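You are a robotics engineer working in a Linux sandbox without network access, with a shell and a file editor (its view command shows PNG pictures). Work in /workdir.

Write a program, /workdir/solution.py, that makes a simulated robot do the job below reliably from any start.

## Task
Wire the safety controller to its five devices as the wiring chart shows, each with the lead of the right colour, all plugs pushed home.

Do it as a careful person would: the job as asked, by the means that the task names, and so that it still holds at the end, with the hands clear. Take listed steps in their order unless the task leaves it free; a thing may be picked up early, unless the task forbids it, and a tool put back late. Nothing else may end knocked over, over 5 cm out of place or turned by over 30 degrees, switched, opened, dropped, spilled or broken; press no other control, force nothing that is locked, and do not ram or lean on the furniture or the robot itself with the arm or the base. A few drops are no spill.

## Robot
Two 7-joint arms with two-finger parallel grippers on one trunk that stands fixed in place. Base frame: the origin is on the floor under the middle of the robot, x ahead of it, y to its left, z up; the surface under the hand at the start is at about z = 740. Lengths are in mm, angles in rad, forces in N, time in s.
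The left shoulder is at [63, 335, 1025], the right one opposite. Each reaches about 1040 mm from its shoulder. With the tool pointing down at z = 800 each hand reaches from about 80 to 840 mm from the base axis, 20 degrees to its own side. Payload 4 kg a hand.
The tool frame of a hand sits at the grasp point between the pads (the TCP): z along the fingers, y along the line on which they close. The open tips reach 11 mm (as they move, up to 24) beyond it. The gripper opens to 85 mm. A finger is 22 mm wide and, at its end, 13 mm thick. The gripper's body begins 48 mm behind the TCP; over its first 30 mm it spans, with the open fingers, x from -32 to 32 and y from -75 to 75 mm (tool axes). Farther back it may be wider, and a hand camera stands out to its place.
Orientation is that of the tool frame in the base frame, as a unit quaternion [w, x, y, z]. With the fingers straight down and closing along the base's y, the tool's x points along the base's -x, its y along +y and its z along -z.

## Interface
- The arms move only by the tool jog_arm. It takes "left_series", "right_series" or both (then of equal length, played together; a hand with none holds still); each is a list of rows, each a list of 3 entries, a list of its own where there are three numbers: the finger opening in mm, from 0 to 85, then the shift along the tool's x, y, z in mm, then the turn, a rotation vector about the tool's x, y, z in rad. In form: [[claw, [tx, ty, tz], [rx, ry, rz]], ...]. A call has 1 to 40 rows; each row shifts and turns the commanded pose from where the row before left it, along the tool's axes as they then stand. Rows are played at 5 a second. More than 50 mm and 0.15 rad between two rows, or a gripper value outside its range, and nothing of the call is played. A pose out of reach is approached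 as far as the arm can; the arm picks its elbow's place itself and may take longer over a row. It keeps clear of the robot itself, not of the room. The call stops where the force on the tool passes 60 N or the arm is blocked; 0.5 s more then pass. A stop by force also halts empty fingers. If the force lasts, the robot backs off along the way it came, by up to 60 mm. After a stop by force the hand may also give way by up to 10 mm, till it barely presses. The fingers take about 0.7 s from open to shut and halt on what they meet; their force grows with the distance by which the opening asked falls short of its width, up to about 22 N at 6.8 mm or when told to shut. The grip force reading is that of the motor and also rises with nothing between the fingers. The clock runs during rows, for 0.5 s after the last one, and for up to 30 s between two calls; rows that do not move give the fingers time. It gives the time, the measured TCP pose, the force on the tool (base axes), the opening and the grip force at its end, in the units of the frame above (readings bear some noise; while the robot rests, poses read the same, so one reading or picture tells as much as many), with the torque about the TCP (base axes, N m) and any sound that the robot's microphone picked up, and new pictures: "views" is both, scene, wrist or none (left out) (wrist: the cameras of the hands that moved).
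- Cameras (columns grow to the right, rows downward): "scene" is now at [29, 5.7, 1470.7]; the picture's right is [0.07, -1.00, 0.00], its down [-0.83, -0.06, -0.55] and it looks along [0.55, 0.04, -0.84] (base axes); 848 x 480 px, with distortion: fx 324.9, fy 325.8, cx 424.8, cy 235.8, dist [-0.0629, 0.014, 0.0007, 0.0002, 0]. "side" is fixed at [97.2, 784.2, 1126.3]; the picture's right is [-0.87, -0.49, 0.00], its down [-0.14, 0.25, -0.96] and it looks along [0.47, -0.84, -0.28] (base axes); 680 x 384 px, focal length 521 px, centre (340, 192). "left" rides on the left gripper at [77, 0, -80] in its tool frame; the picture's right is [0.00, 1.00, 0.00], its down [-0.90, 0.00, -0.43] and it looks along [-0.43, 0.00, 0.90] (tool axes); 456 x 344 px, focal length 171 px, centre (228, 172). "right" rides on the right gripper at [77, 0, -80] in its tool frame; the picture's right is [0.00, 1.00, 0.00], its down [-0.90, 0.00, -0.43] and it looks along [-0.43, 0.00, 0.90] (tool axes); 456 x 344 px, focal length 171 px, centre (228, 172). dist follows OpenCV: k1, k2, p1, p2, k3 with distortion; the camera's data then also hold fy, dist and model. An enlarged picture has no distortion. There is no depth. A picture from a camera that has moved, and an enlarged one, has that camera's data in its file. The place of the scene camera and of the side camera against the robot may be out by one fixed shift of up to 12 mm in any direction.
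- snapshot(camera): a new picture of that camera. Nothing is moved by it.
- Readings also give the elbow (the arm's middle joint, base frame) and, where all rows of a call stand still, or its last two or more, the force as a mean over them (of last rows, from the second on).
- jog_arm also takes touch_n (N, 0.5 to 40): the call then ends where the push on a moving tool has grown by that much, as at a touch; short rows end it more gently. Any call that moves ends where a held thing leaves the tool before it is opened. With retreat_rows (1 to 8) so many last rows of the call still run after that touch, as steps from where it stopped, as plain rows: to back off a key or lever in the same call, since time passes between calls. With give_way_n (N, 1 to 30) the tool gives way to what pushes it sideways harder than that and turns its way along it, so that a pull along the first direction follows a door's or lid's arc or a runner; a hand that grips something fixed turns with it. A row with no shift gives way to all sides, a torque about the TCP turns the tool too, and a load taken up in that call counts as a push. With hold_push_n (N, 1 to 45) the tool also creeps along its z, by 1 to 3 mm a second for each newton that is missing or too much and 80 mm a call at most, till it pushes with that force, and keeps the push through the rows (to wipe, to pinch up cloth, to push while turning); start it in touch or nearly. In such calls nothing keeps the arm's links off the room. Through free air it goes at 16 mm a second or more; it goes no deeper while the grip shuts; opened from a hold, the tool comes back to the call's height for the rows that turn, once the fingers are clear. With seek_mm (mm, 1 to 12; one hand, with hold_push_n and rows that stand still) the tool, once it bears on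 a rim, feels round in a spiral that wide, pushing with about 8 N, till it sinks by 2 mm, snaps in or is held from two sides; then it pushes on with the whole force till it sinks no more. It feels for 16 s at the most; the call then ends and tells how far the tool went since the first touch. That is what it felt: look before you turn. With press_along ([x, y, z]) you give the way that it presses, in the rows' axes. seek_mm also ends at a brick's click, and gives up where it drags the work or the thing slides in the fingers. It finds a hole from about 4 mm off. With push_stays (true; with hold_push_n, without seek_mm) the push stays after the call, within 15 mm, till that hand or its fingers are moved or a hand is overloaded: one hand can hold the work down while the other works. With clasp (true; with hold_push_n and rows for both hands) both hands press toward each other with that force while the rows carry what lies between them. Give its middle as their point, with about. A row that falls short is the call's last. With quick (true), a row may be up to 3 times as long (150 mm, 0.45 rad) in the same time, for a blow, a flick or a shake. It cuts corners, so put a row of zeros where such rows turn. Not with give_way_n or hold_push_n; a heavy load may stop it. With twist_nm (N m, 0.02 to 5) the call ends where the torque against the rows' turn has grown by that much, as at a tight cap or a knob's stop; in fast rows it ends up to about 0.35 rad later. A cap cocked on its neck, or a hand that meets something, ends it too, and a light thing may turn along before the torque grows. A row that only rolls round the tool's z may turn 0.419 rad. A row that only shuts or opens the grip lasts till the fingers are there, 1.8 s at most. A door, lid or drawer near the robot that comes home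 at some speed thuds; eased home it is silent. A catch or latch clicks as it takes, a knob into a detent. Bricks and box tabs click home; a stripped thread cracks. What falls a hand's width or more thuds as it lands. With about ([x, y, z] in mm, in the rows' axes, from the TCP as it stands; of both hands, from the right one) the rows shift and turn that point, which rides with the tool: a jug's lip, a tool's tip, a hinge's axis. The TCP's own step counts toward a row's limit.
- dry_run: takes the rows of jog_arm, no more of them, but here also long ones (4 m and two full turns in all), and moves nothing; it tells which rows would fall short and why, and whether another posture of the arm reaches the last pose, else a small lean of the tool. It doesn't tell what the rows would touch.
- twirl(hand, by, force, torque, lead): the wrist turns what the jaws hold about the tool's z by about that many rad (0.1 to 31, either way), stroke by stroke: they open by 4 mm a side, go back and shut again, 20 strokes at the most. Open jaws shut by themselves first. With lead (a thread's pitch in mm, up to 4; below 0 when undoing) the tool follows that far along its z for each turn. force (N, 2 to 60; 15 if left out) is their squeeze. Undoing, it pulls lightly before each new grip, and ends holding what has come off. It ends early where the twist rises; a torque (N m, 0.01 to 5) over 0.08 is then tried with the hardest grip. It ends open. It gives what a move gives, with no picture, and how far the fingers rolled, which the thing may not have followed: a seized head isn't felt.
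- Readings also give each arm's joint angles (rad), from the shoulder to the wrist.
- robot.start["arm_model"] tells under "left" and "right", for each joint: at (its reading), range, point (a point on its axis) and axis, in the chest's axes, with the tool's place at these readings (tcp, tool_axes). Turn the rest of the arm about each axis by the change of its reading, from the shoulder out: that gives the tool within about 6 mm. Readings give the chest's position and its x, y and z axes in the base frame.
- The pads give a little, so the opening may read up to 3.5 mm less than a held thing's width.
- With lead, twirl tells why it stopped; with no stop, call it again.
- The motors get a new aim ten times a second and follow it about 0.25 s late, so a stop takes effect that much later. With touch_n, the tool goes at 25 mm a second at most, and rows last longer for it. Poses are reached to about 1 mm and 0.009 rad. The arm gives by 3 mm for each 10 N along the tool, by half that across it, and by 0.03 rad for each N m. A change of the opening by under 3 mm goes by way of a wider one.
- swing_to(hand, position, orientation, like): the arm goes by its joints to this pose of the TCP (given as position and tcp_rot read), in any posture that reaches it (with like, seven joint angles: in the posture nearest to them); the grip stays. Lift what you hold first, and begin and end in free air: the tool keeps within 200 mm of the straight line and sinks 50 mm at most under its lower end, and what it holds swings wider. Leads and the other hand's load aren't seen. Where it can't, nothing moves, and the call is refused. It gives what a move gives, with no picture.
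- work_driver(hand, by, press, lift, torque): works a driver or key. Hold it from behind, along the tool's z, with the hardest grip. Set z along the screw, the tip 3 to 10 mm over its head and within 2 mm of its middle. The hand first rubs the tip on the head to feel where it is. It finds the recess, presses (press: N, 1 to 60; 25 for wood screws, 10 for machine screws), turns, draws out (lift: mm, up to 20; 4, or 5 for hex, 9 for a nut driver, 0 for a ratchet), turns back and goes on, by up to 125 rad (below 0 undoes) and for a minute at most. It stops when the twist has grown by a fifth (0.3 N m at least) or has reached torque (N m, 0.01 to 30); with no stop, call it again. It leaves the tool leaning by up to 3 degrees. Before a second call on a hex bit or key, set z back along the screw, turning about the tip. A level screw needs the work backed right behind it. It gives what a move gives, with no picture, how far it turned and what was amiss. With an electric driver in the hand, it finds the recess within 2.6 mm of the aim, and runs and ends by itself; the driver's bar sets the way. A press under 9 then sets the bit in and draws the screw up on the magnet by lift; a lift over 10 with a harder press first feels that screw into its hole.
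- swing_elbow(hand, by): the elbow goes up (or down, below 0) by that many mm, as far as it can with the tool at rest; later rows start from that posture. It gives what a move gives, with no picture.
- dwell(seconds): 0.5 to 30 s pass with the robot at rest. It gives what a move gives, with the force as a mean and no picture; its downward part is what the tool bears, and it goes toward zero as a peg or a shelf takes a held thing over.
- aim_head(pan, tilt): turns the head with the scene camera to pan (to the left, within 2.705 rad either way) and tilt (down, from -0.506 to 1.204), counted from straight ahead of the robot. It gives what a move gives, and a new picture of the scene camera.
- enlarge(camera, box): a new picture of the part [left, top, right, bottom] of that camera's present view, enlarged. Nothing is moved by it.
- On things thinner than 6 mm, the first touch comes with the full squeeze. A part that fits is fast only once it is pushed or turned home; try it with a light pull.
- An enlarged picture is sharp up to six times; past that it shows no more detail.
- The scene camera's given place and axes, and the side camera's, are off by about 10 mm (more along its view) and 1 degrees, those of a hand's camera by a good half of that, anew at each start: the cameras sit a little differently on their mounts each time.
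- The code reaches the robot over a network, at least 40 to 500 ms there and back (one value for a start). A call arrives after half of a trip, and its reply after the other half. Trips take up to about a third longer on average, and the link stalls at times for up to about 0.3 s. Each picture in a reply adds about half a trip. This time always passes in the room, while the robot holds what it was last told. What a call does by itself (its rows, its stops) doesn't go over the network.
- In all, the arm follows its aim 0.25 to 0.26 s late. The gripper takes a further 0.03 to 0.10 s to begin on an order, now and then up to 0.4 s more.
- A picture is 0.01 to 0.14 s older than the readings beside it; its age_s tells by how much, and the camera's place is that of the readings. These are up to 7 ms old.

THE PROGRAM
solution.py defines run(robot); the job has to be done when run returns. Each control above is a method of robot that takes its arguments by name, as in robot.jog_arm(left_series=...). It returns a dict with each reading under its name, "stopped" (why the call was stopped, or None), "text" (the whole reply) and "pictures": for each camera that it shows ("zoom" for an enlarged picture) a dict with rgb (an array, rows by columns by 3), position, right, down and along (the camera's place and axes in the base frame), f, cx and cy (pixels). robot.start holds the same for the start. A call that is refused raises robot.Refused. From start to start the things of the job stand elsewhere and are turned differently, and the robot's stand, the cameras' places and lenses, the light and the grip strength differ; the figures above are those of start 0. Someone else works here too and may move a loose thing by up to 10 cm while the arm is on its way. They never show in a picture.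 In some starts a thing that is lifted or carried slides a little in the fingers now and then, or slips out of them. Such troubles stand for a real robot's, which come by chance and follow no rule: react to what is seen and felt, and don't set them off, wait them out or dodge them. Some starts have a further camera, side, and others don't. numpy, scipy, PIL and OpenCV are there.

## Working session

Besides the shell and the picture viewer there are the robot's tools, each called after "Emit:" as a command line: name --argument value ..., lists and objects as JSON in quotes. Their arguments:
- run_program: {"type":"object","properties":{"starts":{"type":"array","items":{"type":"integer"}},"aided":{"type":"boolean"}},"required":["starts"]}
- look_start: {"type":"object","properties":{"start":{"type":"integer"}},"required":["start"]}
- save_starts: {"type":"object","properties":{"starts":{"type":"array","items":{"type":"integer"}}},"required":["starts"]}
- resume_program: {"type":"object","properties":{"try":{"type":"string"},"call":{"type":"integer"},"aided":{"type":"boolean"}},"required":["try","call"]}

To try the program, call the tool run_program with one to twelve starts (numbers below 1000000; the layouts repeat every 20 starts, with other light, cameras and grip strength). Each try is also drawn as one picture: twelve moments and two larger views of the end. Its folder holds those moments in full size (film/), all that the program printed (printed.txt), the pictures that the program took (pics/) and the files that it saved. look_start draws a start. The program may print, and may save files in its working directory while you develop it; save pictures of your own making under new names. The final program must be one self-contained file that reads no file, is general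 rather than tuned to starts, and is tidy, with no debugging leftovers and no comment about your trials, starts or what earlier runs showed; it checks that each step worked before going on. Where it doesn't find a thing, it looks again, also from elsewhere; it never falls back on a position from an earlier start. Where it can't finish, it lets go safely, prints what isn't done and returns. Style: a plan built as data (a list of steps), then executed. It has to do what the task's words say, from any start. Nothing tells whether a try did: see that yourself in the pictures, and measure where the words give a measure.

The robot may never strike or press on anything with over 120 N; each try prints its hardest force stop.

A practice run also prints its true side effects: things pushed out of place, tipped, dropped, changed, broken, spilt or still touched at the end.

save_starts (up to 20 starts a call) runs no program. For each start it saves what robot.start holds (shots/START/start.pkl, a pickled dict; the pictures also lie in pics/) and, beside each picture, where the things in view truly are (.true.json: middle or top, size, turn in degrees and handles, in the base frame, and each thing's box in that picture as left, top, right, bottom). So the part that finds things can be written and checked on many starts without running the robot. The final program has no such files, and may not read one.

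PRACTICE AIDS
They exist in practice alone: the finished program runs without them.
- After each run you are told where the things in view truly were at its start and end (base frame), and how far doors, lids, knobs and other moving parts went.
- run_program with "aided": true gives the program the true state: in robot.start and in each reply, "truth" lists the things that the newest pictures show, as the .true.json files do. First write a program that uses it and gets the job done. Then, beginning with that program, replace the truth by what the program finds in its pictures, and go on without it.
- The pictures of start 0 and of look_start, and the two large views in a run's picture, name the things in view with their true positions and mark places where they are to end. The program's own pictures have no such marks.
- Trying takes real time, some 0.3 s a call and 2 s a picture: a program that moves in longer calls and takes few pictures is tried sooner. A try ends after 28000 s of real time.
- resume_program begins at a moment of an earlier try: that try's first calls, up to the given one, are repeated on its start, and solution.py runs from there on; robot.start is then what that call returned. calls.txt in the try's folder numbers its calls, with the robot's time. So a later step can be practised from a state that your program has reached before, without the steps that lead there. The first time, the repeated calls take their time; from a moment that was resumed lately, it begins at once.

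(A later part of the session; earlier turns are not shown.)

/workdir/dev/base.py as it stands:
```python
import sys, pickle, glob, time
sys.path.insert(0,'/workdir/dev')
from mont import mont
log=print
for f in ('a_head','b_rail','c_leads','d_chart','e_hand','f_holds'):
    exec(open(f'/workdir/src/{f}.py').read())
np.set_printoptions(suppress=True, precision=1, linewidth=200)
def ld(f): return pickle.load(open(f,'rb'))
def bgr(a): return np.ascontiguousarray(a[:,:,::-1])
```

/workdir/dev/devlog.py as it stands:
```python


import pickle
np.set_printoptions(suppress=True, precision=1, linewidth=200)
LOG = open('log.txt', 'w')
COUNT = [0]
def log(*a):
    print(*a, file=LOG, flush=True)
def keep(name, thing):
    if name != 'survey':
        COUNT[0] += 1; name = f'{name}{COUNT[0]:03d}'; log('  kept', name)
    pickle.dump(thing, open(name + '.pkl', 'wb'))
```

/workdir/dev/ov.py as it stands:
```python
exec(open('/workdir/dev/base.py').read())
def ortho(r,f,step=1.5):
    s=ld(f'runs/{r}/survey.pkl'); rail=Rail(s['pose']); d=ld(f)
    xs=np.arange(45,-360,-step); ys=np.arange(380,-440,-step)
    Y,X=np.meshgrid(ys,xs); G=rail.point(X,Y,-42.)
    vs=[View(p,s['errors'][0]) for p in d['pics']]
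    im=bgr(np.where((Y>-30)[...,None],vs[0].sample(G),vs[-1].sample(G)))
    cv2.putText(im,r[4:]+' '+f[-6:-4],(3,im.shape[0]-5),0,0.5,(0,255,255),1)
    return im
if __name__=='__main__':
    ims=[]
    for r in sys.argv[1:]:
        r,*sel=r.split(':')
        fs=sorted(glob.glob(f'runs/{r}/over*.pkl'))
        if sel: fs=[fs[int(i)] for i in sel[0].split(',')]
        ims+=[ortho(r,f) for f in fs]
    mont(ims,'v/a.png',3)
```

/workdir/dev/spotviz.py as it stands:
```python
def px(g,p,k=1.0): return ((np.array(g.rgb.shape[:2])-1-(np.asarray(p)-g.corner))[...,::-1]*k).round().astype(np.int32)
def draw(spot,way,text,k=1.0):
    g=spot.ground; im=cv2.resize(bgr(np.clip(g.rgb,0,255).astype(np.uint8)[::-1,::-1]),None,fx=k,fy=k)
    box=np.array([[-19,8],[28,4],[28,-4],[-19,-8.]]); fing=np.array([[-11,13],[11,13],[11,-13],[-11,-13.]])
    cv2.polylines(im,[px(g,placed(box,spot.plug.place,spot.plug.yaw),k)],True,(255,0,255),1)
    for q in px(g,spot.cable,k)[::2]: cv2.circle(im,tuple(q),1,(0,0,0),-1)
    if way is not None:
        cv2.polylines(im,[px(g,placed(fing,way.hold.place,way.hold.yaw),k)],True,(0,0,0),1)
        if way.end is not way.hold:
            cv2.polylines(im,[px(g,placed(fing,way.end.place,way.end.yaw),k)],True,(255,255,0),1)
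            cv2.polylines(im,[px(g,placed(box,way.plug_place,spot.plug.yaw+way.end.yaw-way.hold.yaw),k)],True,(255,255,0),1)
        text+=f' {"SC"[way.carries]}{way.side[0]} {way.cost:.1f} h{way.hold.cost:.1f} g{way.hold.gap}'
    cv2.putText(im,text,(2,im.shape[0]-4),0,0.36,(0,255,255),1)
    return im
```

```bash
cd /workdir && wc -l src/*.py | tail -9; awk '/== yellow 0/,/== yellow 3 \[-314/' runs/015_start41/log.txt | cut -c1-250 | head -60; sed -i 's/(ims,.v\/a.png.,3)/(ims,"v\/b.png",3)/' dev/ov.py; python dev/nv.py 015_start41:7-20; python dev/ov.py 015_start41:0,2,3,4,5,6
```

```text
  123 src/a_head.py
  140 src/b_rail.py
  187 src/c_leads.py
   72 src/d_chart.py
  126 src/e_hand.py
  173 src/f_holds.py
  344 src/g_job.py
 1165 total
== yellow 0 [-88. -16.] -0.27 Carry l 18.8 plug 6.5 120.0 (array([30., 30.]), '0.00')
      left t 251.8 p [494.5  17.  846.5] F [0.0, -0.1, 1.0] w 0.0 None [] 
      left t 254.9 p [495.8  16.2 785.1] F [0.8, -0.2, 2.6] w 0.0 None [] 5
      left t 256.8 p [495.8  16.2 784.2] F [0.9, 0.6, 0.1] w 26.3 None [] 
      left t 258.0 p [495.2  16.6 773.1] F [2.7, 0.1, 2.1] w 25.7 None [] 5
  down [ 0.1 -0.1  1.2]
      left t 259.9 p [494.9  15.9 772.7] F [2.1, -0.7, 3.3] w 16.0 None [] 
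      left t 262.5 p [524.5  47.3 780.8] F [0.3, 0.4, 0.1] w 16.0 None [] 4
      left t 278.0 p [544.9 264.8 844.9] F [-0.2, -0.5, -1.4] w 16.0 None [] 4
      left t 280.1 p [549.4 265.5 814.1] F [0.3, -0.5, -0.3] w 16.0 None [] 8
      left t 284.5 p [567.3 265.2 815. ] F [-0.9, 0.7, 0.3] w 16.0 stopped in row 2 (left hand): it sank and bears again, or is held from two sides; the commanded pose is now the measured one ['heard: snap'] 
  depth [0.1 0.5 0.3] snap
      left t 286.3 p [567.3 265.2 815. ] F [0.1, 0.2, 0.0] w 21.9 None [] 
      left t 288.1 p [554.2 265.7 883.4] F [-0.1, 0.4, 0.2] w 21.9 None [] 
      left t 290.5 p [ 328.5  458.9 1080.6] F [-0.4, -0.2, 0.1] w 21.9 None [] 
  kept over012
      right t 296.3 p [505.2 -66.1 952.5] F [-0.4, -0.2, -0.9] w 0.1 None [] 
  kept near013
  look right [-107.2  -95.4] 0.0 [(array([-106.9,  -96.1]), np.float64(-0.7), np.float64(0.69))]
  dry right every row is in reach
== yellow 3 [-107.  -96.] -0.70 Shift r 24.1 cable139 0.5  (array([-60.,  30.]), '0.00')
      right t 300.9 p [407.3  49.9 837.4] F [0.6, -0.1, -0.7] w 0.1 None [] 
      right t 304.2 p [408.   50.2 772.5] F [-0.4, -0.2, -0.5] w 0.1 None [] 5
      right t 305.8 p [408.   50.1 772.5] F [-1.2, -1.2, -0.2] w 16.2 None [] 
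      right t 307.3 p [408.6  50.4 766.7] F [-0.4, 0.3, 1.9] w 16.2 stopped in row 3 (right hand): the force on the tool changed by as much as was asked; the commanded pose now lies on the row's line, as far along as the tool got [] 5
  down [ 0.1 -0.8  2.2]
      right t 308.9 p [408.6  50.3 766.6] F [0.6, -0.1, 0.6] w 2.4 None [] 
      right t 312.4 p [349.4  80.2 773.5] F [3.9, 1.1, 0.2] w 2.8 None [] 4
      right t 313.5 p [349.5  80.5 765.5] F [4.0, 0.2, 0.4] w 2.8 None [] 5
      right t 315.1 p [348.5  80.9 764.6] F [-0.9, 0.1, 0.8] w 23.3 None [] 
      right t 316.8 p [347.7  80.8 848.8] F [1.2, 0.0, 0.4] w 23.3 None [] 
      right t 320.4 p [474.2 -53.  954.4] F [-1.0, -0.7, -0.4] w 2.5 None ['heard: pop'] 
  kept near014
  look right [-136.9  -81.1] 0.0 []
      right t 323.9 p [ 326.9 -463.3 1077.6] F [0.1, 0.0, 0.6] w 2.5 None [] 
  kept over015
      right t 327.7 p [ 318.2 -473.8  954.8] F [0.0, 0.2, -0.1] w 2.5 None [] 
  kept near016
  look right [-290.5 -505.4] 0.0 [(array([-314.5, -497.5]), np.float64(0.06), np.float64(0.83))]
  dry right right hand would fall short: row 1, 2, 3, 4 (row 1: joint 4 at its end (1 is at the shoulder); short by 9.0 mm and 0.017 rad; another posture of the a
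  dry right right hand would fall short: row 1, 2, 3, 4, 5, 6 (row 1: joint 4 at its end (1 is at the shoulder); short by 9.0 mm and 0.017 rad; another posture of
  dry right right hand would fall short: row 1, 2, 3, 4, 5, 6 (row 1: joint 4 at its end (1 is at the shoulder); short by 9.0 mm and 0.017 rad; another posture of
  dry right right hand would fall short: row 1, 2, 3, 4, 5, 6, 7, 8 (row 1: joint 4 at its end (1 is at the shoulder); short by 9.0 mm and 0.017 rad; another post
  dry right right hand would fall short: row 1, 2, 3, 4 (row 1: joint 4 at its end (1 is at the shoulder); short by 9.0 mm and 0.017 rad; no clear posture reaches
  dry right every row is in reach
== yellow 3 [-314. -498.] 0.06 Shift r 15.8 cable81 0.5  (array([50., 60.]), '0.00')
[0.2 0.2 0.3 0.2 0.2]
```

View /workdir/v/a.png

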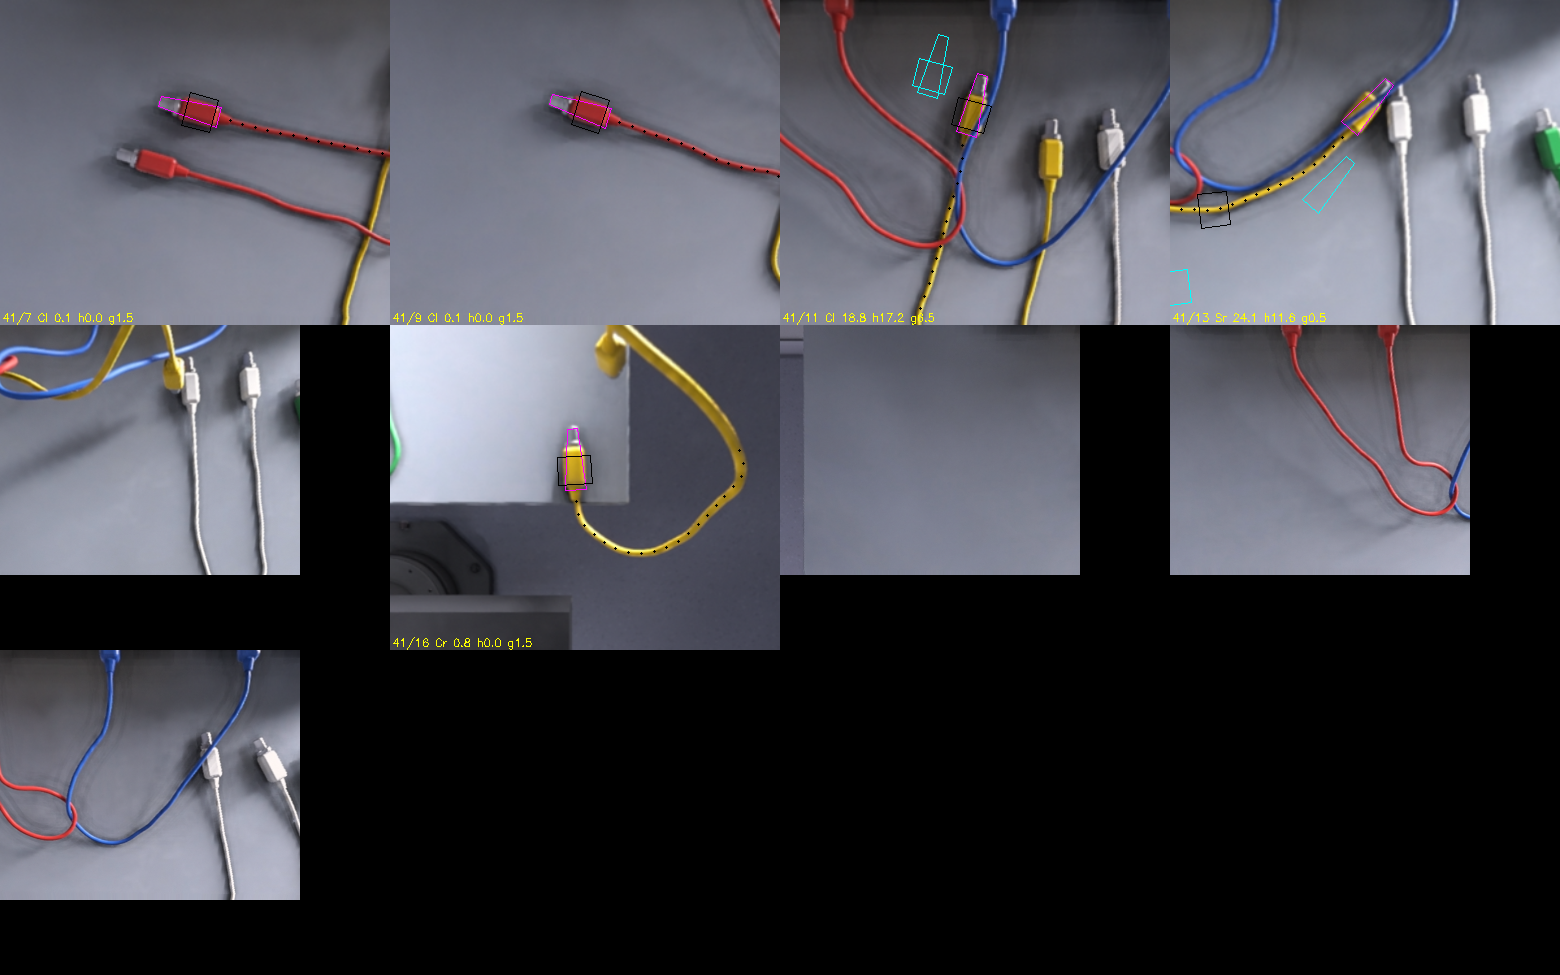

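View /workdir/v/b.png

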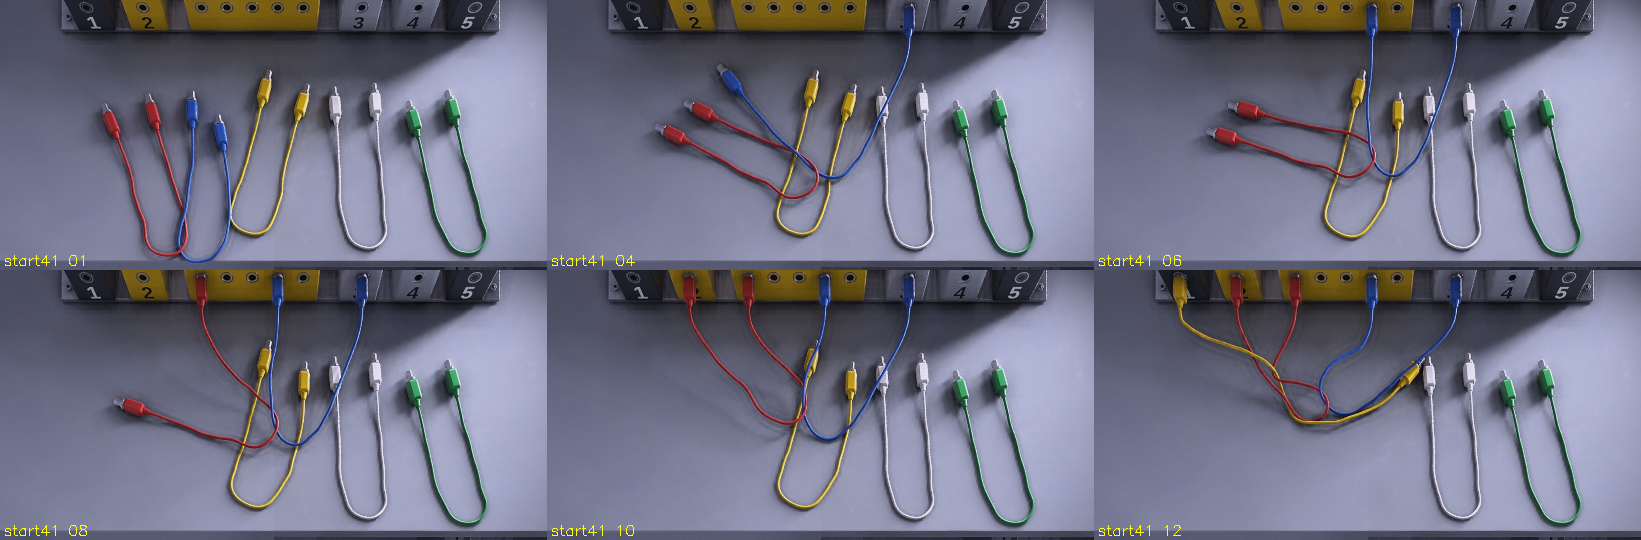

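```bash
cd /workdir && awk '/== white 6 \[-27/,/== white 6 \[-24/' runs/015_start42/log.txt | cut -c1-220 | head -24; grep -n -B3 pop runs/015_start42/log.txt | cut -c1-200;  echo; awk '/== white 6 \[-27. -35/,/== white 6 \[-20/' runs/015_start53/log.txt | cut -c1-260 | head -24; grep -n -B3 pop runs/015_start53/log.txt | cut -c1-200; python dev/nv.py 015_start42:20-40 015_start53:22-32; python dev/ov.py 015_start42:9,10,11,12,13,14 015_start53:9,10,11
```

```text
== white 6 [-27. -58.] 0.40 Shift l 15.7 cable52 0.5  (array([-90., -40.]), '-0.40')
      left t 726.6 p [ 616.5 -100.9  840.1] F [-0.5, -0.9, -0.3] w 0.0 None [] 
      left t 730.1 p [ 617.1 -100.5  776.6] F [-0.5, 0.6, 0.6] w 0.0 None [] 5
      left t 731.9 p [ 617.1 -100.5  776.7] F [-0.2, -0.6, 0.9] w 16.0 None [] 
      left t 733.3 p [ 616.7 -100.4  765.3] F [0.4, 0.2, -0.2] w 16.0 None [] 5
  down [-0.5 -0.7  0.6]
      left t 735.3 p [ 616.8 -100.5  765.6] F [-0.5, 0.1, 0.2] w 3.5 None [] 
      left t 740.4 p [ 526.5 -139.2  773.6] F [-0.4, 0.0, -0.8] w 3.5 None [] 4
      left t 741.6 p [ 526.5 -139.7  765.9] F [0.2, 1.0, 0.8] w 3.5 None [] 5
      left t 743.4 p [ 526.5 -139.9  765.5] F [0.5, -0.3, -0.2] w 24.1 None [] 
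      left t 745.4 p [ 525.8 -140.   852.2] F [1.1, 0.0, 0.4] w 24.1 None [] 
      left t 747.2 p [507.6 -66.7 913.9] F [2.7, -8.8, 0.7] w 24.1 stopped in row 6 (left hand): the arm was blocked; the commanded pose is now the measured one ['heard: pop'] 
  trouble the left hand was stopped: stopped in row 6 (left hand): the arm was blocked; the commanded pose is now the measured one
      left t 748.9 p [511.8 -67.9 913.7] F [0.0, -0.3, 0.5] w 25.9 None [] 
      left t 751.1 p [ 498.6  -43.8 1000.3] F [-0.3, -0.2, 0.5] w 25.9 None [] 
      left t 754.7 p [ 331.   461.4 1072.2] F [0.0, -0.6, -0.7] w 25.9 None [] 
  kept over027
      right t 761.9 p [653.8 -24.2 929.7] F [0.2, -0.1, -0.5] w 0.0 None [] 
  kept near028
  look right [-24.9  -3. ] 0.0 [(array([-24.4,  -1.8]), np.float64(0.78), np.float64(0.69))]
      right t 767.1 p [ 328.9 -459.2 1079.4] F [-0.1, 0.7, 0.0] w 0.0 None [] 
  dry left every row is in reach
== white 6 [-24.  -2.] 0.78 Shift l 32.2 cable92 0.5  (array([-80., -80.]), '0.00')
288-      left t 741.6 p [ 526.5 -139.7  765.9] F [0.2, 1.0, 0.8] w 3.5 None [] 5
289-      left t 743.4 p [ 526.5 -139.9  765.5] F [0.5, -0.3, -0.2] w 24.1 None [] 
290-      left t 745.4 p [ 525.8 -140.   852.2] F [1.1, 0.0, 0.4] w 24.1 None [] 
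291:      left t 747.2 p [507.6 -66.7 913.9] F [2.7, -8.8, 0.7] w 24.1 stopped in row 6 (left hand): the arm was blocked; the commanded pose is now the measured one ['heard: pop'] 
--
346-      right t 859.6 p [661.7 -20.  807.5] F [-0.8, -1.2, -1.0] w 15.7 None [] 
347-      right t 870.1 p [668.2 -20.9 810.5] F [-1.5, 0.2, -0.7] w 15.7 stopped in row 2 (right hand): it sank and bears again, or is held from two sides; the commanded pose is now the measured one [
348-  pressed green 4 7.5 False 6.783642986361798
349:      right t 871.9 p [638.6 -20.9 810.4] F [-0.4, 0.5, -0.1] w 15.7 None ['heard: pop'] 

== white 6 [-27. -35.] 0.61 Shift l 23.1 cable72 0.5  (array([-110.,  -70.]), '-0.61')
      left t 583.5 p [604.1 -47.4 838.9] F [0.5, 0.8, 0.6] w 0.0 None [] 
      left t 586.7 p [603.6 -47.3 773.7] F [-0.4, -0.1, 0.2] w 0.0 None [] 5
      left t 588.3 p [603.7 -47.2 773.8] F [-0.3, -0.6, -0.7] w 16.3 None [] 
      left t 589.5 p [603.6 -47.5 764.7] F [-0.1, 1.4, 3.2] w 15.8 None [] 5
  down [-1.2 -0.7  0.1]
      left t 591.2 p [604.  -47.9 764.6] F [0.2, -0.3, 3.7] w 3.3 None [] 
      left t 596.1 p [529.3 -94.3 771.9] F [0.7, 0.5, 0.1] w 3.3 stopped in row 12 (left hand): the force on the tool changed by as much as was asked; the commanded pose now lies on the row's line, as far along as the tool got [] 4
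      left t 597.1 p [530.  -93.5 764.7] F [1.3, 0.3, 1.2] w 3.3 None [] 5
      left t 598.6 p [529.1 -93.8 764.9] F [1.0, 0.5, -0.1] w 23.9 None [] 
      left t 600.2 p [532.5 -92.1 848.6] F [5.6, 1.0, -1.9] w 24.3 None [] 
  trouble the lead caught on something
      left t 602.5 p [534.1 -90.8 849.2] F [2.0, -0.4, -2.4] w 24.8 None [] 
      left t 604.3 p [538.4 -84.4 907. ] F [27.0, -1.9, -22.6] w 25.5 None [] 
      left t 605.4 p [520.7 -44.4 936.2] F [-0.9, -0.8, 1.6] w 25.3 stopped in row 3 (left hand): the force on the tool passed its limit at 60 N (the readings are from after the stop); the commanded pose is now the measured one ['heard: pop'] 
  trouble the left hand was stopped: stopped in row 3 (left hand): the force on the tool passed its limit at 60 N (the readings are from after the stop); the commanded pose is now the measured one
      left t 606.8 p [521.6 -43.3 935.6] F [-1.0, 0.4, 0.5] w 25.3 None [] 
      left t 608.8 p [ 515.2  -44.2 1025.6] F [0.0, -0.2, -0.3] w 25.3 None [] 
      left t 612.3 p [ 330.9  461.  1079.5] F [0.0, -0.4, -0.6] w 25.3 None [] 
  kept over026
      left t 618.8 p [658.   67.2 931. ] F [-0.5, -0.5, -0.7] w 0.1 None [] 
  kept near027
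  look left [-18.7  37.3] 0.0 [(array([-19.6,  35.4]), np.float64(1.11), np.float64(0.6)), (array([-42.9, -23.4]), np.float64(0.85), np.float64(0.57))]
  dry left every row is in reach
272-  trouble the lead caught on something
273-      left t 602.5 p [534.1 -90.8 849.2] F [2.0, -0.4, -2.4] w 24.8 None [] 
274-      left t 604.3 p [538.4 -84.4 907. ] F [27.0, -1.9, -22.6] w 25.5 None [] 
275:      left t 605.4 p [520.7 -44.4 936.2] F [-0.9, -0.8, 1.6] w 25.3 stopped in row 3 (left hand): the force on the tool passed its limit at 60 N (the readings are from after the stop); the command
[0.3 0.3 0.3 0.4 0.3 0.4 0.2 0.4 0.4 0.3 0.4 0.3 0.1 0.2 0.3 0.4 0.4 0.5]
```

View /workdir/v/b.png

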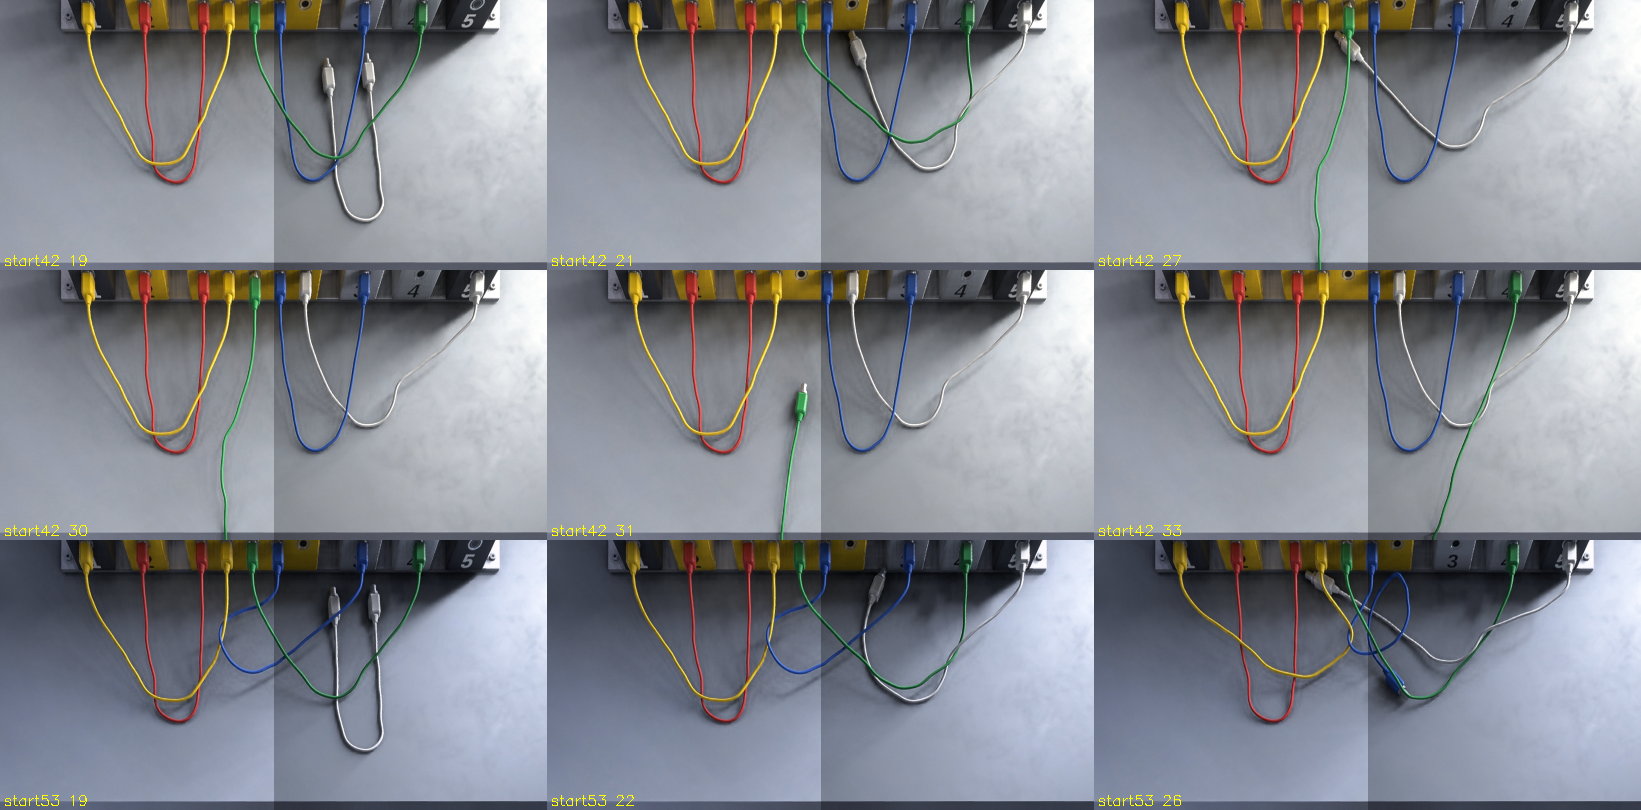

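```bash
cd /workdir; ls; wc -l src/*.py; cat build.sh; cat src/a_head.py
```

```text
__pycache__
build.sh
dev
pics
runs
shots
solution.py
src
start0
v
  123 src/a_head.py
  140 src/b_rail.py
  187 src/c_leads.py
   72 src/d_chart.py
  126 src/e_hand.py
  173 src/f_holds.py
  344 src/g_job.py
 1165 total
#!/bin/bash
# dev build: ./build.sh ; final build: ./build.sh final
cd /workdir
if [ "$1" = final ]; then cat src/*.py | grep -v '# DEV$' > solution.py
else cat src/a_head.py dev/devlog.py src/[b-z]_*.py > solution.py; fi
python -m py_compile solution.py
"""Wire the safety controller to its five devices as the wiring chart shows.

Lengths are in mm, angles in rad, forces in N. The rail frame has its origin in
the mouth of the middle port, x into the sockets, y to the left and z up.
"""
from collections import namedtuple
from itertools import combinations, permutations, product

import cv2
import numpy as np
from scipy.ndimage import map_coordinates, median_filter
from scipy.optimize import least_squares, linear_sum_assignment
from scipy.spatial.distance import cdist
from scipy.spatial.transform import Rotation

# The rail: where its ten sockets sit along it, from the left.
SOCKET_Y = np.array([235.0, 155, 72, 36, 0, -36, -72, -155, -235, -315])
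PORTS = (2, 3, 4, 5, 6)
DEVICES = (0, 1, 7, 8, 9)
DARK_FACES = (0, 9)
TABLE_Z = 740.0
SOCKET_HEIGHT = 50.0

# A plug, along its axis from its middle.
PLUG_HALF = 8.0
NOSE_TIP = 28.0
GRIP_AT = -4.0
SEATED_AT = -15.5

UP = np.array([0.0, 0.0, 1.0])
FINGERS_DOWN = np.diag([-1.0, 1.0, -1.0])
SIDES = {"left": 1, "right": -1}


class Trouble(Exception):
    """A step did not work out."""


class NotFound(Trouble):
    """A thing was looked for everywhere."""


def turn(vector):
    return Rotation.from_rotvec(vector).as_matrix()


def turn_between(a, b):
    return Rotation.from_matrix(a.T @ b).as_rotvec()


def heading(yaw):
    return np.array([np.cos(yaw), np.sin(yaw), 0.0])


def wrapped(angle):
    return (angle + np.pi) % (2 * np.pi) - np.pi


def tool_axes(yaw, pitch):
    """The tool pointing down and tipped forward by pitch, facing along yaw."""
    return turn([0, 0, yaw]) @ turn([0, -pitch, 0]) @ FINGERS_DOWN


class Rail:
    """The pose of the rail that carries the controller and the devices."""

    def __init__(self, pose):
        self.pose = np.array(pose, float)
        self.origin, self.yaw = self.pose[:3], self.pose[3]
        self.axes = turn([0, 0, self.yaw])
        self.table = self.origin[2] - SOCKET_HEIGHT

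    def point(self, x, y, z):
        return self.origin + np.stack(np.broadcast_arrays(x, y, z), -1) @ self.axes.T

    def local(self, points):
        return (points - self.origin) @ self.axes

    def socket(self, k):
        return self.point(0.0, SOCKET_Y[k], 0.0)

    def corners(self, xs, ys, zs):
        return self.point(*np.array(list(product(xs, ys, zs)), float).T)


class View:
    """A picture, and its camera as shifted and turned on its mount by `error`."""

    def __init__(self, picture, error=np.zeros(6)):
        axes = np.column_stack([picture[k] for k in ("right", "down", "along")])
        self.picture, self.rgb = picture, picture["rgb"]
        self.position = np.asarray(picture["position"]) + axes @ error[:3]
        self.axes = axes @ turn(error[3:])
        self.f = np.array([picture["f"], picture.get("fy", picture["f"])])
        self.centre = np.array([picture["cx"], picture["cy"]])
        self.k1, self.k2 = picture.get("dist", (0.0, 0.0))[:2]
        self.size = np.array(self.rgb.shape[1::-1])

    def _bulge(self, xy):
        r2 = np.minimum((xy ** 2).sum(-1, keepdims=True), 4.0)
        return 1 + self.k1 * r2 + self.k2 * r2 ** 2

    def project(self, points):
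        d = (points - self.position) @ self.axes
        xy = d[..., :2] / np.maximum(d[..., 2:], 1.0)
        return xy * self._bulge(xy) * self.f + self.centre

    def hit(self, pixel, z):
        """Where the ray through a pixel meets the level z."""
        xy = seen = (np.asarray(pixel) - self.centre) / self.f
        for _ in range(5):
            xy = seen / self._bulge(xy)
        ray = self.axes @ np.append(xy, 1.0)
        return self.position + ray * (z - self.position[2]) / ray[2]

    def shows(self, points, margin=0):
        uv = self.project(points)
        return ((uv > margin) & (uv < self.size - margin)).all(-1)

    def sample(self, grid):
        """The colours at a two-dimensional grid of points."""
        uv = (self.project(grid) - 0.5).astype(np.float32)
        return cv2.remap(self.rgb, uv[..., 0], uv[..., 1], cv2.INTER_LINEAR, borderMode=cv2.BORDER_REPLICATE)
```

```bash
cd /workdir; cat src/g_job.py
```

```text
# ---------------------------------------------------------------- the job

Step = namedtuple("Step", "text action arguments")

HEAD_POSES = ((0.0, 0.9), (0.15, 0.8), (-0.15, 1.0))
# Views of the sockets for the left hand, mirrored for the right: place in the rail frame, yaw, pitch.
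SURVEY_POSES = (((-140, 70, 130), 0.0, 0.55), ((-90, 100, 75), -0.6, 0.45), ((-90, 30, 75), 0.5, 0.45),
                ((-110, 80, 40), 0.0, 0.8), ((-60, 120, 60), 0.0, 0.2))
# Views of a plug, the steepest first: the tool's place ahead of it, its height over the sockets, its pitch.
LOOK_POSES = ((20, 165, 0.0), (-15, 140, 0.0), (-45, 120, 0.1), (-80, 100, 0.2))
SEARCH_PLACES = [np.array(place, float) for place in product((-90, -230), (330, 130, -70, -270, -430))]
ATTEMPTS = 9
ROUNDS = 4


class Job:
    def __init__(self, robot):
        self.robot = robot
        self.hands = {side: Hand(robot, side) for side in SIDES}
        self.survey = self.head_picture = None
        self.leads = []
        self.seated = {}
        self.pressed = set()
        self.failures = {colour: [] for colour in COLOURS}

    @property
    def rail(self):
        return self.survey.rail

    def use(self, side):
        """The hand of that side, with the other one out of its way."""
        for hand in self.hands.values():
            if hand.side != side:
                hand.park()
        return self.hands.get(side)

    def clear_hands(self):
        self.use(None)

    def let_go(self):
        for hand in self.hands.values():
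            if not hand.parked:
                hand.grip(BY_PLUG.opening)
                hand.move(hand.aim - 90 * hand.aim_axes[:, 2], step=15)

    # Looking

    def enlarged(self, camera, view, points):
        uv = view.project(points)
        box = np.concatenate([np.clip(uv.min(0), 0, view.size - 20), np.clip(uv.max(0), 20, view.size)])
        return self.robot.enlarge(camera=camera, box=[int(v) for v in box.round()])["pictures"]["zoom"]

    def head_view(self, points):
        self.clear_hands()
        return self.survey.view("scene", self.enlarged("scene", self.survey.view("scene", self.head_picture), points))

    def find_rail(self):
        for pan, tilt in HEAD_POSES:
            self.head_picture = self.robot.aim_head(pan=pan, tilt=tilt)["pictures"]["scene"]
            guess = controller_guess(View(self.head_picture))
            if guess:
                self.survey = Survey(guess)
                self.survey.add("scene", self.head_view(guess.corners([0, 50], [-380, 300], [-50, 90])).picture)
                if self.survey.shots:
                    return
        raise Trouble("the controller's sockets are not in sight")

    def measure_rail(self):
        for side, sign in SIDES.items():
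            hand = self.use(side)
            for (x, y, z), yaw, pitch in SURVEY_POSES:
                hand.travel(self.rail.point(x, sign * y - 30, z), tool_axes(sign * yaw, pitch), rest=2, views="wrist")
                self.survey.add(side, hand.reply["pictures"][side])
        self.survey.polish()
        log('rail', self.rail.pose * [1, 1, 1, 57.3], self.survey.misfit, [''.join(map(str, f)) for _, _, f in self.survey.shots])  # DEV
        keep('survey', dict(full=self.head_picture, shots=self.survey.shots, errors=self.survey.errors, pose=self.rail.pose))  # DEV
        if self.survey.misfit > 1.5 or min(len(self.survey.sightings(side)) for side in SIDES) < 2:
            raise Trouble("the views of the sockets don't agree")

    def study_chart(self):
        chart = self.head_view(chart_plane(self.rail, *np.meshgrid([300.0, -370], [-40.0, 300])).reshape(-1, 3))
        faces = self.head_view(self.rail.corners([0], [-350, 270], [-50, 50]))
        self.leads = read_chart(chart, faces, self.rail)

    def overview(self):
        """Plan views of the table and of the sockets' level."""
        views = [self.head_view(np.concatenate([self.rail.corners([-345, 10], ys, [-50]), self.rail.corners([0], ys, [35])]))
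                 for ys in ([-70, 450], [-530, -10])]
        keep('over', dict(pics=[v.picture for v in views]))  # DEV
        return (Ground(views, self.rail, (-345, 10), (-530, 450)),
                Ground(views, self.rail, (-120, 15), (-345, 265), level=0.0))

    def loose_plugs(self, ground, lead):
        count = sum(socket not in self.seated for socket in lead.sockets)
        return ground.plugs(lead.colour)[:count] if count else []

    def look_from_above(self, colour, place, side):
        """The best loose plug of that colour around the place, or None."""
        rail = self.rail
        for (ahead, height, pitch), arm in product(LOOK_POSES, sorted(SIDES, key=lambda arm: arm != side)):
            position = rail.point(place[0] + ahead, place[1], height)
            if leeway(arm, position, rail.yaw, pitch) > 0:
                break
        else:
            return None
        hand = self.use(arm)
        hand.opening = 0.0
        hand.travel(position, tool_axes(rail.yaw, pitch), rest=2, views="wrist")
        xs, ys = (round(place[0]) - 165, min(round(place[0]) + 85, 10)), (round(place[1]) - 150, round(place[1]) + 150)
        picture = self.enlarged(arm, self.survey.view(arm, hand.reply["pictures"][arm]), rail.corners(xs, ys, [LYING]))
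        view = self.survey.view(arm, picture)
        ground = Ground([view], rail, xs, ys)
        in_sockets = [rail.local(view.hit(view.project(rail.point(SEATED_AT, SOCKET_Y[k], 0.0)), rail.table + PLUG_HALF))[:2]
                      for k, name in self.seated.items() if name == colour]
        plugs = [plug for plug in ground.plugs(colour, place, 140.0) if plug.score > 0.4 and plug.place[0] < -10
                 and all(np.linalg.norm(plug.place - seen) > 14 for seen in in_sockets)]
        keep('near', dict(side=arm, pic=picture, xs=xs, ys=ys, colour=colour, place=place, seated=dict(self.seated), failures=list(self.failures[colour])))  # DEV
        log('  look', arm, place, pitch, [(p.place, round(p.yaw, 2), round(p.score, 2)) for p in plugs])  # DEV
        if not plugs:
            return None
        plug = max(plugs, key=lambda plug: plug.score - np.linalg.norm(plug.place - place) / 120)
        return Spot(ground, plug, rail, self.seated, self.failures[colour])

    def find_plug(self, lead, socket, table):
        """A close view of the plug for this socket: the left plug for the left socket, so that the lead stays untwisted."""
        plugs = sorted(self.loose_plugs(table, lead), key=lambda plug: plug.place[1], reverse=socket == lead.sockets[0])
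        for place, yaw in [(plug.place, plug.yaw) for plug in plugs] + [(place, 0.0) for place in SEARCH_PLACES]:
            side = max(SIDES, key=lambda arm: carrying_leeway(self.rail, arm, place, yaw, socket))
            spot = self.look_from_above(lead.colour, place, side)
            if spot and np.linalg.norm(spot.plug.place - place) > 35:
                spot = self.look_from_above(lead.colour, spot.plug.place, side)
            if spot:
                return spot
        raise NotFound(f"no loose {lead.colour} plug is in sight")

    # Handling

    def take_hold(self, hand, hold):
        """Comes down with the fingers shut, so that they pass between the cables, and opens just above the lead."""
        position, axes = tool_pose(self.rail, hold)
        hand.opening = 0.0
        hand.travel(position + 75 * UP, axes, step=25)
        hand.move(position + (hold.grip.entry - hold.gap) * UP, step=6, touch_n=5)
        hand.grip(hold.grip.opening)
        hand.move(position, step=4, touch_n=5)
        log('  down', hand.position - position)  # DEV
        hand.grip(0.0)
        if not hold.grip.widths[0] < hand.width < hold.grip.widths[1]:
            raise Trouble(f"the fingers closed to {hand.width} mm")

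    def put_down(self, hand, position, axes, grip):
        if hand.aim[2] > position[2] + 20:
            hand.follow([(np.append(position[:2], hand.aim[2]), axes), (position + 15 * UP, axes)], step=20, touch_n=7)
        hand.move(np.append(hand.aim[:2], position[2]), step=4, touch_n=5)
        hand.grip(grip.opening + 8)
        hand.travel(hand.aim + 85 * UP, step=20)

    def drawing_path(self, way):
        poses = [] if way.end is way.hold else [tool_pose(self.rail, hold) for hold in (way.hold, way.end)]
        return [(position + 8 * UP, axes) for position, axes in poses]

    def draw(self, hand, way):
        """Draws the lead out low, beneath the cables that hang from the sockets."""
        path = self.drawing_path(way)
        stopped = path and hand.follow(path, step=10, touch_n=4)
        if stopped or not way.carries:
            self.put_down(hand, *tool_pose(self.rail, way.end), way.hold.grip)
        if stopped:
            raise Trouble("the lead caught on something")

    def carry_path(self, start, start_axes, seat, height):
        """Straight up, across above the other leads, and down in front of the socket."""
        inward, axes = self.rail.axes[:, 0], tool_axes(self.rail.yaw, BY_PLUG.pitch)
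        level = self.rail.table + FINGER_TIP + height
        return [(start + 50 * UP, start_axes), (np.append((start - 20 * inward)[:2], level), start_axes),
                (np.append((seat - 45 * inward)[:2], level), axes), (seat - 22 * inward + 30 * UP, axes),
                (seat - 17 * inward, axes)]

    def seat(self, socket, plug_in_tool):
        """Where the tool stands when the plug that it holds is home."""
        return self.rail.point(SEATED_AT + GRIP_AT, SOCKET_Y[socket], 0.0) - tool_axes(self.rail.yaw, BY_PLUG.pitch) @ plug_in_tool

    def push_home(self, hand):
        hand.play(hand.still(2), hold_push_n=16, seek_mm=5, press_along=(hand.aim_axes.T @ self.rail.axes[:, 0]).tolist())
        hand.aim, hand.aim_axes = hand.position, hand.axes
        return hand.heard("snap")

    def leave_plug(self, hand):
        hand.grip(22.0)
        hand.travel(hand.aim - 70 * hand.aim_axes[:, 2], step=15)

    def plug_in(self, hand, way, height, colour, socket):
        seat = self.seat(socket, hand.axes.T @ (self.rail.point(*way.hold.place, LYING) - hand.position) * [1, 0, 1])
        self.draw(hand, way)
        start, start_axes = tool_pose(self.rail, way.end)
        path = self.carry_path(start, start_axes, seat, height)
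        stopped = hand.follow(path[:-1], step=20, touch_n=4) or hand.move(*path[-1], step=6, rest=1, touch_n=8)
        if hand.width < BY_PLUG.widths[0] - 3:
            raise Trouble("the plug slipped out of the fingers")
        if stopped or not self.push_home(hand):
            log('  depth', self.rail.local(hand.position) - self.rail.local(seat), stopped)  # DEV
            if self.rail.local(hand.aim)[0] > self.rail.local(path[-2][0])[0] and hand.aim[2] < path[-2][0][2]:
                hand.follow([(hand.aim - 25 * self.rail.axes[:, 0], hand.aim_axes), path[-3]], step=12)
            self.put_down(hand, start, start_axes, BY_PLUG)
            raise Trouble("the lead caught on something" if stopped else "the plug did not snap in")
        log('  depth', self.rail.local(hand.position) - self.rail.local(seat), 'snap')  # DEV
        self.seated[socket] = colour
        self.leave_plug(hand)

    def press_home(self, colour, socket, out):
        """Grips a plug that stands out of its socket and pushes it the rest of the way."""
        seat, axes = self.seat(socket, np.array([0, 0, 20.0])), tool_axes(self.rail.yaw, BY_PLUG.pitch)
        hand = self.use(max(SIDES, key=lambda arm: leeway(arm, seat, self.rail.yaw, BY_PLUG.pitch)))
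        position = seat - max(out, 0.0) * self.rail.axes[:, 0]
        hand.opening = 22.0
        hand.travel(position - 110 * axes[:, 2], axes)
        hand.move(position, step=8, touch_n=5)
        hand.grip(0.0)
        if not BY_PLUG.widths[0] < hand.width < BY_PLUG.widths[1]:
            raise Trouble(f"the fingers closed to {hand.width} mm")
        snapped = self.push_home(hand)
        moved = (hand.position - position) @ self.rail.axes[:, 0]
        log('  pressed', colour, socket, out, snapped, moved)  # DEV
        if snapped or (socket in self.seated and out < 5):
            self.seated[socket] = colour
            self.pressed.add(socket)
            self.leave_plug(hand)
            return
        self.seated.pop(socket, None)
        hand.move(hand.aim - 30 * self.rail.axes[:, 0], step=6)
        self.put_down(hand, self.rail.point(-130.0, SOCKET_Y[socket], FINGER_TIP + 3 - SOCKET_HEIGHT), axes, BY_PLUG)
        raise Trouble("the plug did not snap in")

    def best_way(self, spot, lead, socket, shifts):
        """The cheapest way that the arm can really go, and the height at which to carry the plug."""
        seat, level = self.seat(socket, np.array([0, 0, 20.0])), tool_axes(self.rail.yaw, BY_PLUG.pitch)
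        for way in spot.ways(socket, shifts)[:10]:
            hand, (start, axes) = self.use(way.side), tool_pose(self.rail, way.hold)
            path = [(start + 75 * UP, axes), (start, axes)] + self.drawing_path(way)
            if not way.carries and hand.reaches(path):
                return way, None
            for height in (CARRY_HEIGHTS[any(k in self.seated for k in lead.sockets)], 90.0) if way.carries else ():
                if hand.reaches(path + self.carry_path(*tool_pose(self.rail, way.end), seat, height) + [(seat, level)]):
                    return way, height
        raise Trouble(f"the {lead.colour} plug is out of reach")

    def connect(self, lead, socket):
        shifts, spot, way = 0, None, None
        for _ in range(ATTEMPTS):
            try:
                if spot is None:
                    table, sockets = self.overview()
                    out = sockets.plug_in_socket(lead.colour, socket)
                    if out is not None:
                        return self.press_home(lead.colour, socket, out)
                    spot = self.find_plug(lead, socket, table)
                way, height = self.best_way(spot, lead, socket, shifts)
                log('==', lead.colour, socket, spot.plug.place.round(), '%.2f' % spot.plug.yaw, 'Carry' if way.carries else 'Shift', way.side[0], '%.1f' % way.cost, 'plug' if way.hold.grip is BY_PLUG else 'cable%d' % np.linalg.norm(way.hold.place - spot.plug.place), way.hold.gap, height or '', (way.end.place - way.hold.place, '%.2f' % (way.end.yaw - way.hold.yaw)) if way.end is not way.hold else '')  # DEV
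                hand = self.use(way.side)
                self.take_hold(hand, way.hold)
                if way.carries:
                    return self.plug_in(hand, way, height, lead.colour, socket)
                shifts += 1
                self.draw(hand, way)
                spot, way = self.look_from_above(lead.colour, (way.plug_place + spot.plug.place) / 2, way.side), None
            except NotFound:
                raise
            except Trouble as trouble:
                log('  trouble', trouble)  # DEV
                print(lead.colour, socket, str(trouble)[:50])  # DEV
                if way:
                    self.failures[lead.colour].append(way.hold.place)
                spot = way = None
                self.let_go()
                if socket in self.seated:
                    return None
        raise Trouble("the plug would not go in")

    # Planning

    def wiring_plan(self):
        """The steps that are still needed, going by a fresh look at the sockets and the table."""
        table, sockets = self.overview()
        faces = self.head_view(self.rail.corners([0], [-350, 270], [-50, 50]))
        empty = sockets_seen(faces, self.rail, 3)
        plan = []
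        for lead in self.leads:
            for socket in lead.sockets:
                out = sockets.plug_in_socket(lead.colour, socket)
                log('  check', lead.colour, socket, out, socket in empty) if self.seated else None  # DEV
                if socket in empty:
                    self.seated.pop(socket, None)
                    self.pressed.discard(socket)
                elif socket in self.seated and out is not None and out > (5.0 if socket in self.pressed else 2.6):
                    plan.append(Step(f"press the {lead.colour} plug home", self.press_home, (lead.colour, socket, out)))
        loose = {lead.colour: self.loose_plugs(table, lead) for lead in self.leads}
        for lead in wiring_order(self.leads, loose, table):
            goes_right = sum(plug.place[1] for plug in loose[lead.colour]) > SOCKET_Y[list(lead.sockets)].sum()
            for socket in sorted(lead.sockets, reverse=bool(goes_right)):
                if socket not in self.seated:
                    where = "controller" if socket in PORTS else "device"
                    plan.append(Step(f"plug the {lead.colour} lead into its {where}", self.connect, (lead, socket)))
        log('order', [(s.arguments[0][0], s.arguments[1]) for s in plan])  # DEV
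        return plan


def carry_out(job, plan):
    """Runs the steps in turn; returns those that failed, each with the reason."""
    failed = []
    for step in plan:
        try:
            step.action(*step.arguments)
        except (Trouble, job.robot.Refused) as trouble:
            failed.append((step, trouble))
            log('  FAILED', step.text, trouble)  # DEV
            job.let_go()
    return failed


def run(robot):
    job = Job(robot)
    preparation = [Step("take the hands out of view", job.clear_hands, ()),
                   Step("find the controller and the devices", job.find_rail, ()),
                   Step("measure the sockets", job.measure_rail, ()),
                   Step("read the chart", job.study_chart, ())]
    try:
        for step in preparation:
            if carry_out(job, [step]) and carry_out(job, [step]):
                raise Trouble(f"could not {step.text}")
        plan = job.wiring_plan()
        for _ in range(ROUNDS):
            if plan:
                carry_out(job, plan)
                plan = job.wiring_plan()
        for step in plan:
            print("Not done:", step.text)
        if not plan:
            print("All five leads are wired and their plugs are home.", job.hands['left'].reply['clock'])
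    except (Trouble, robot.Refused) as trouble:
        print("The wiring is not finished:", trouble)
        job.let_go()
    carry_out(job, [Step("take the hands clear", job.clear_hands, ())])
```

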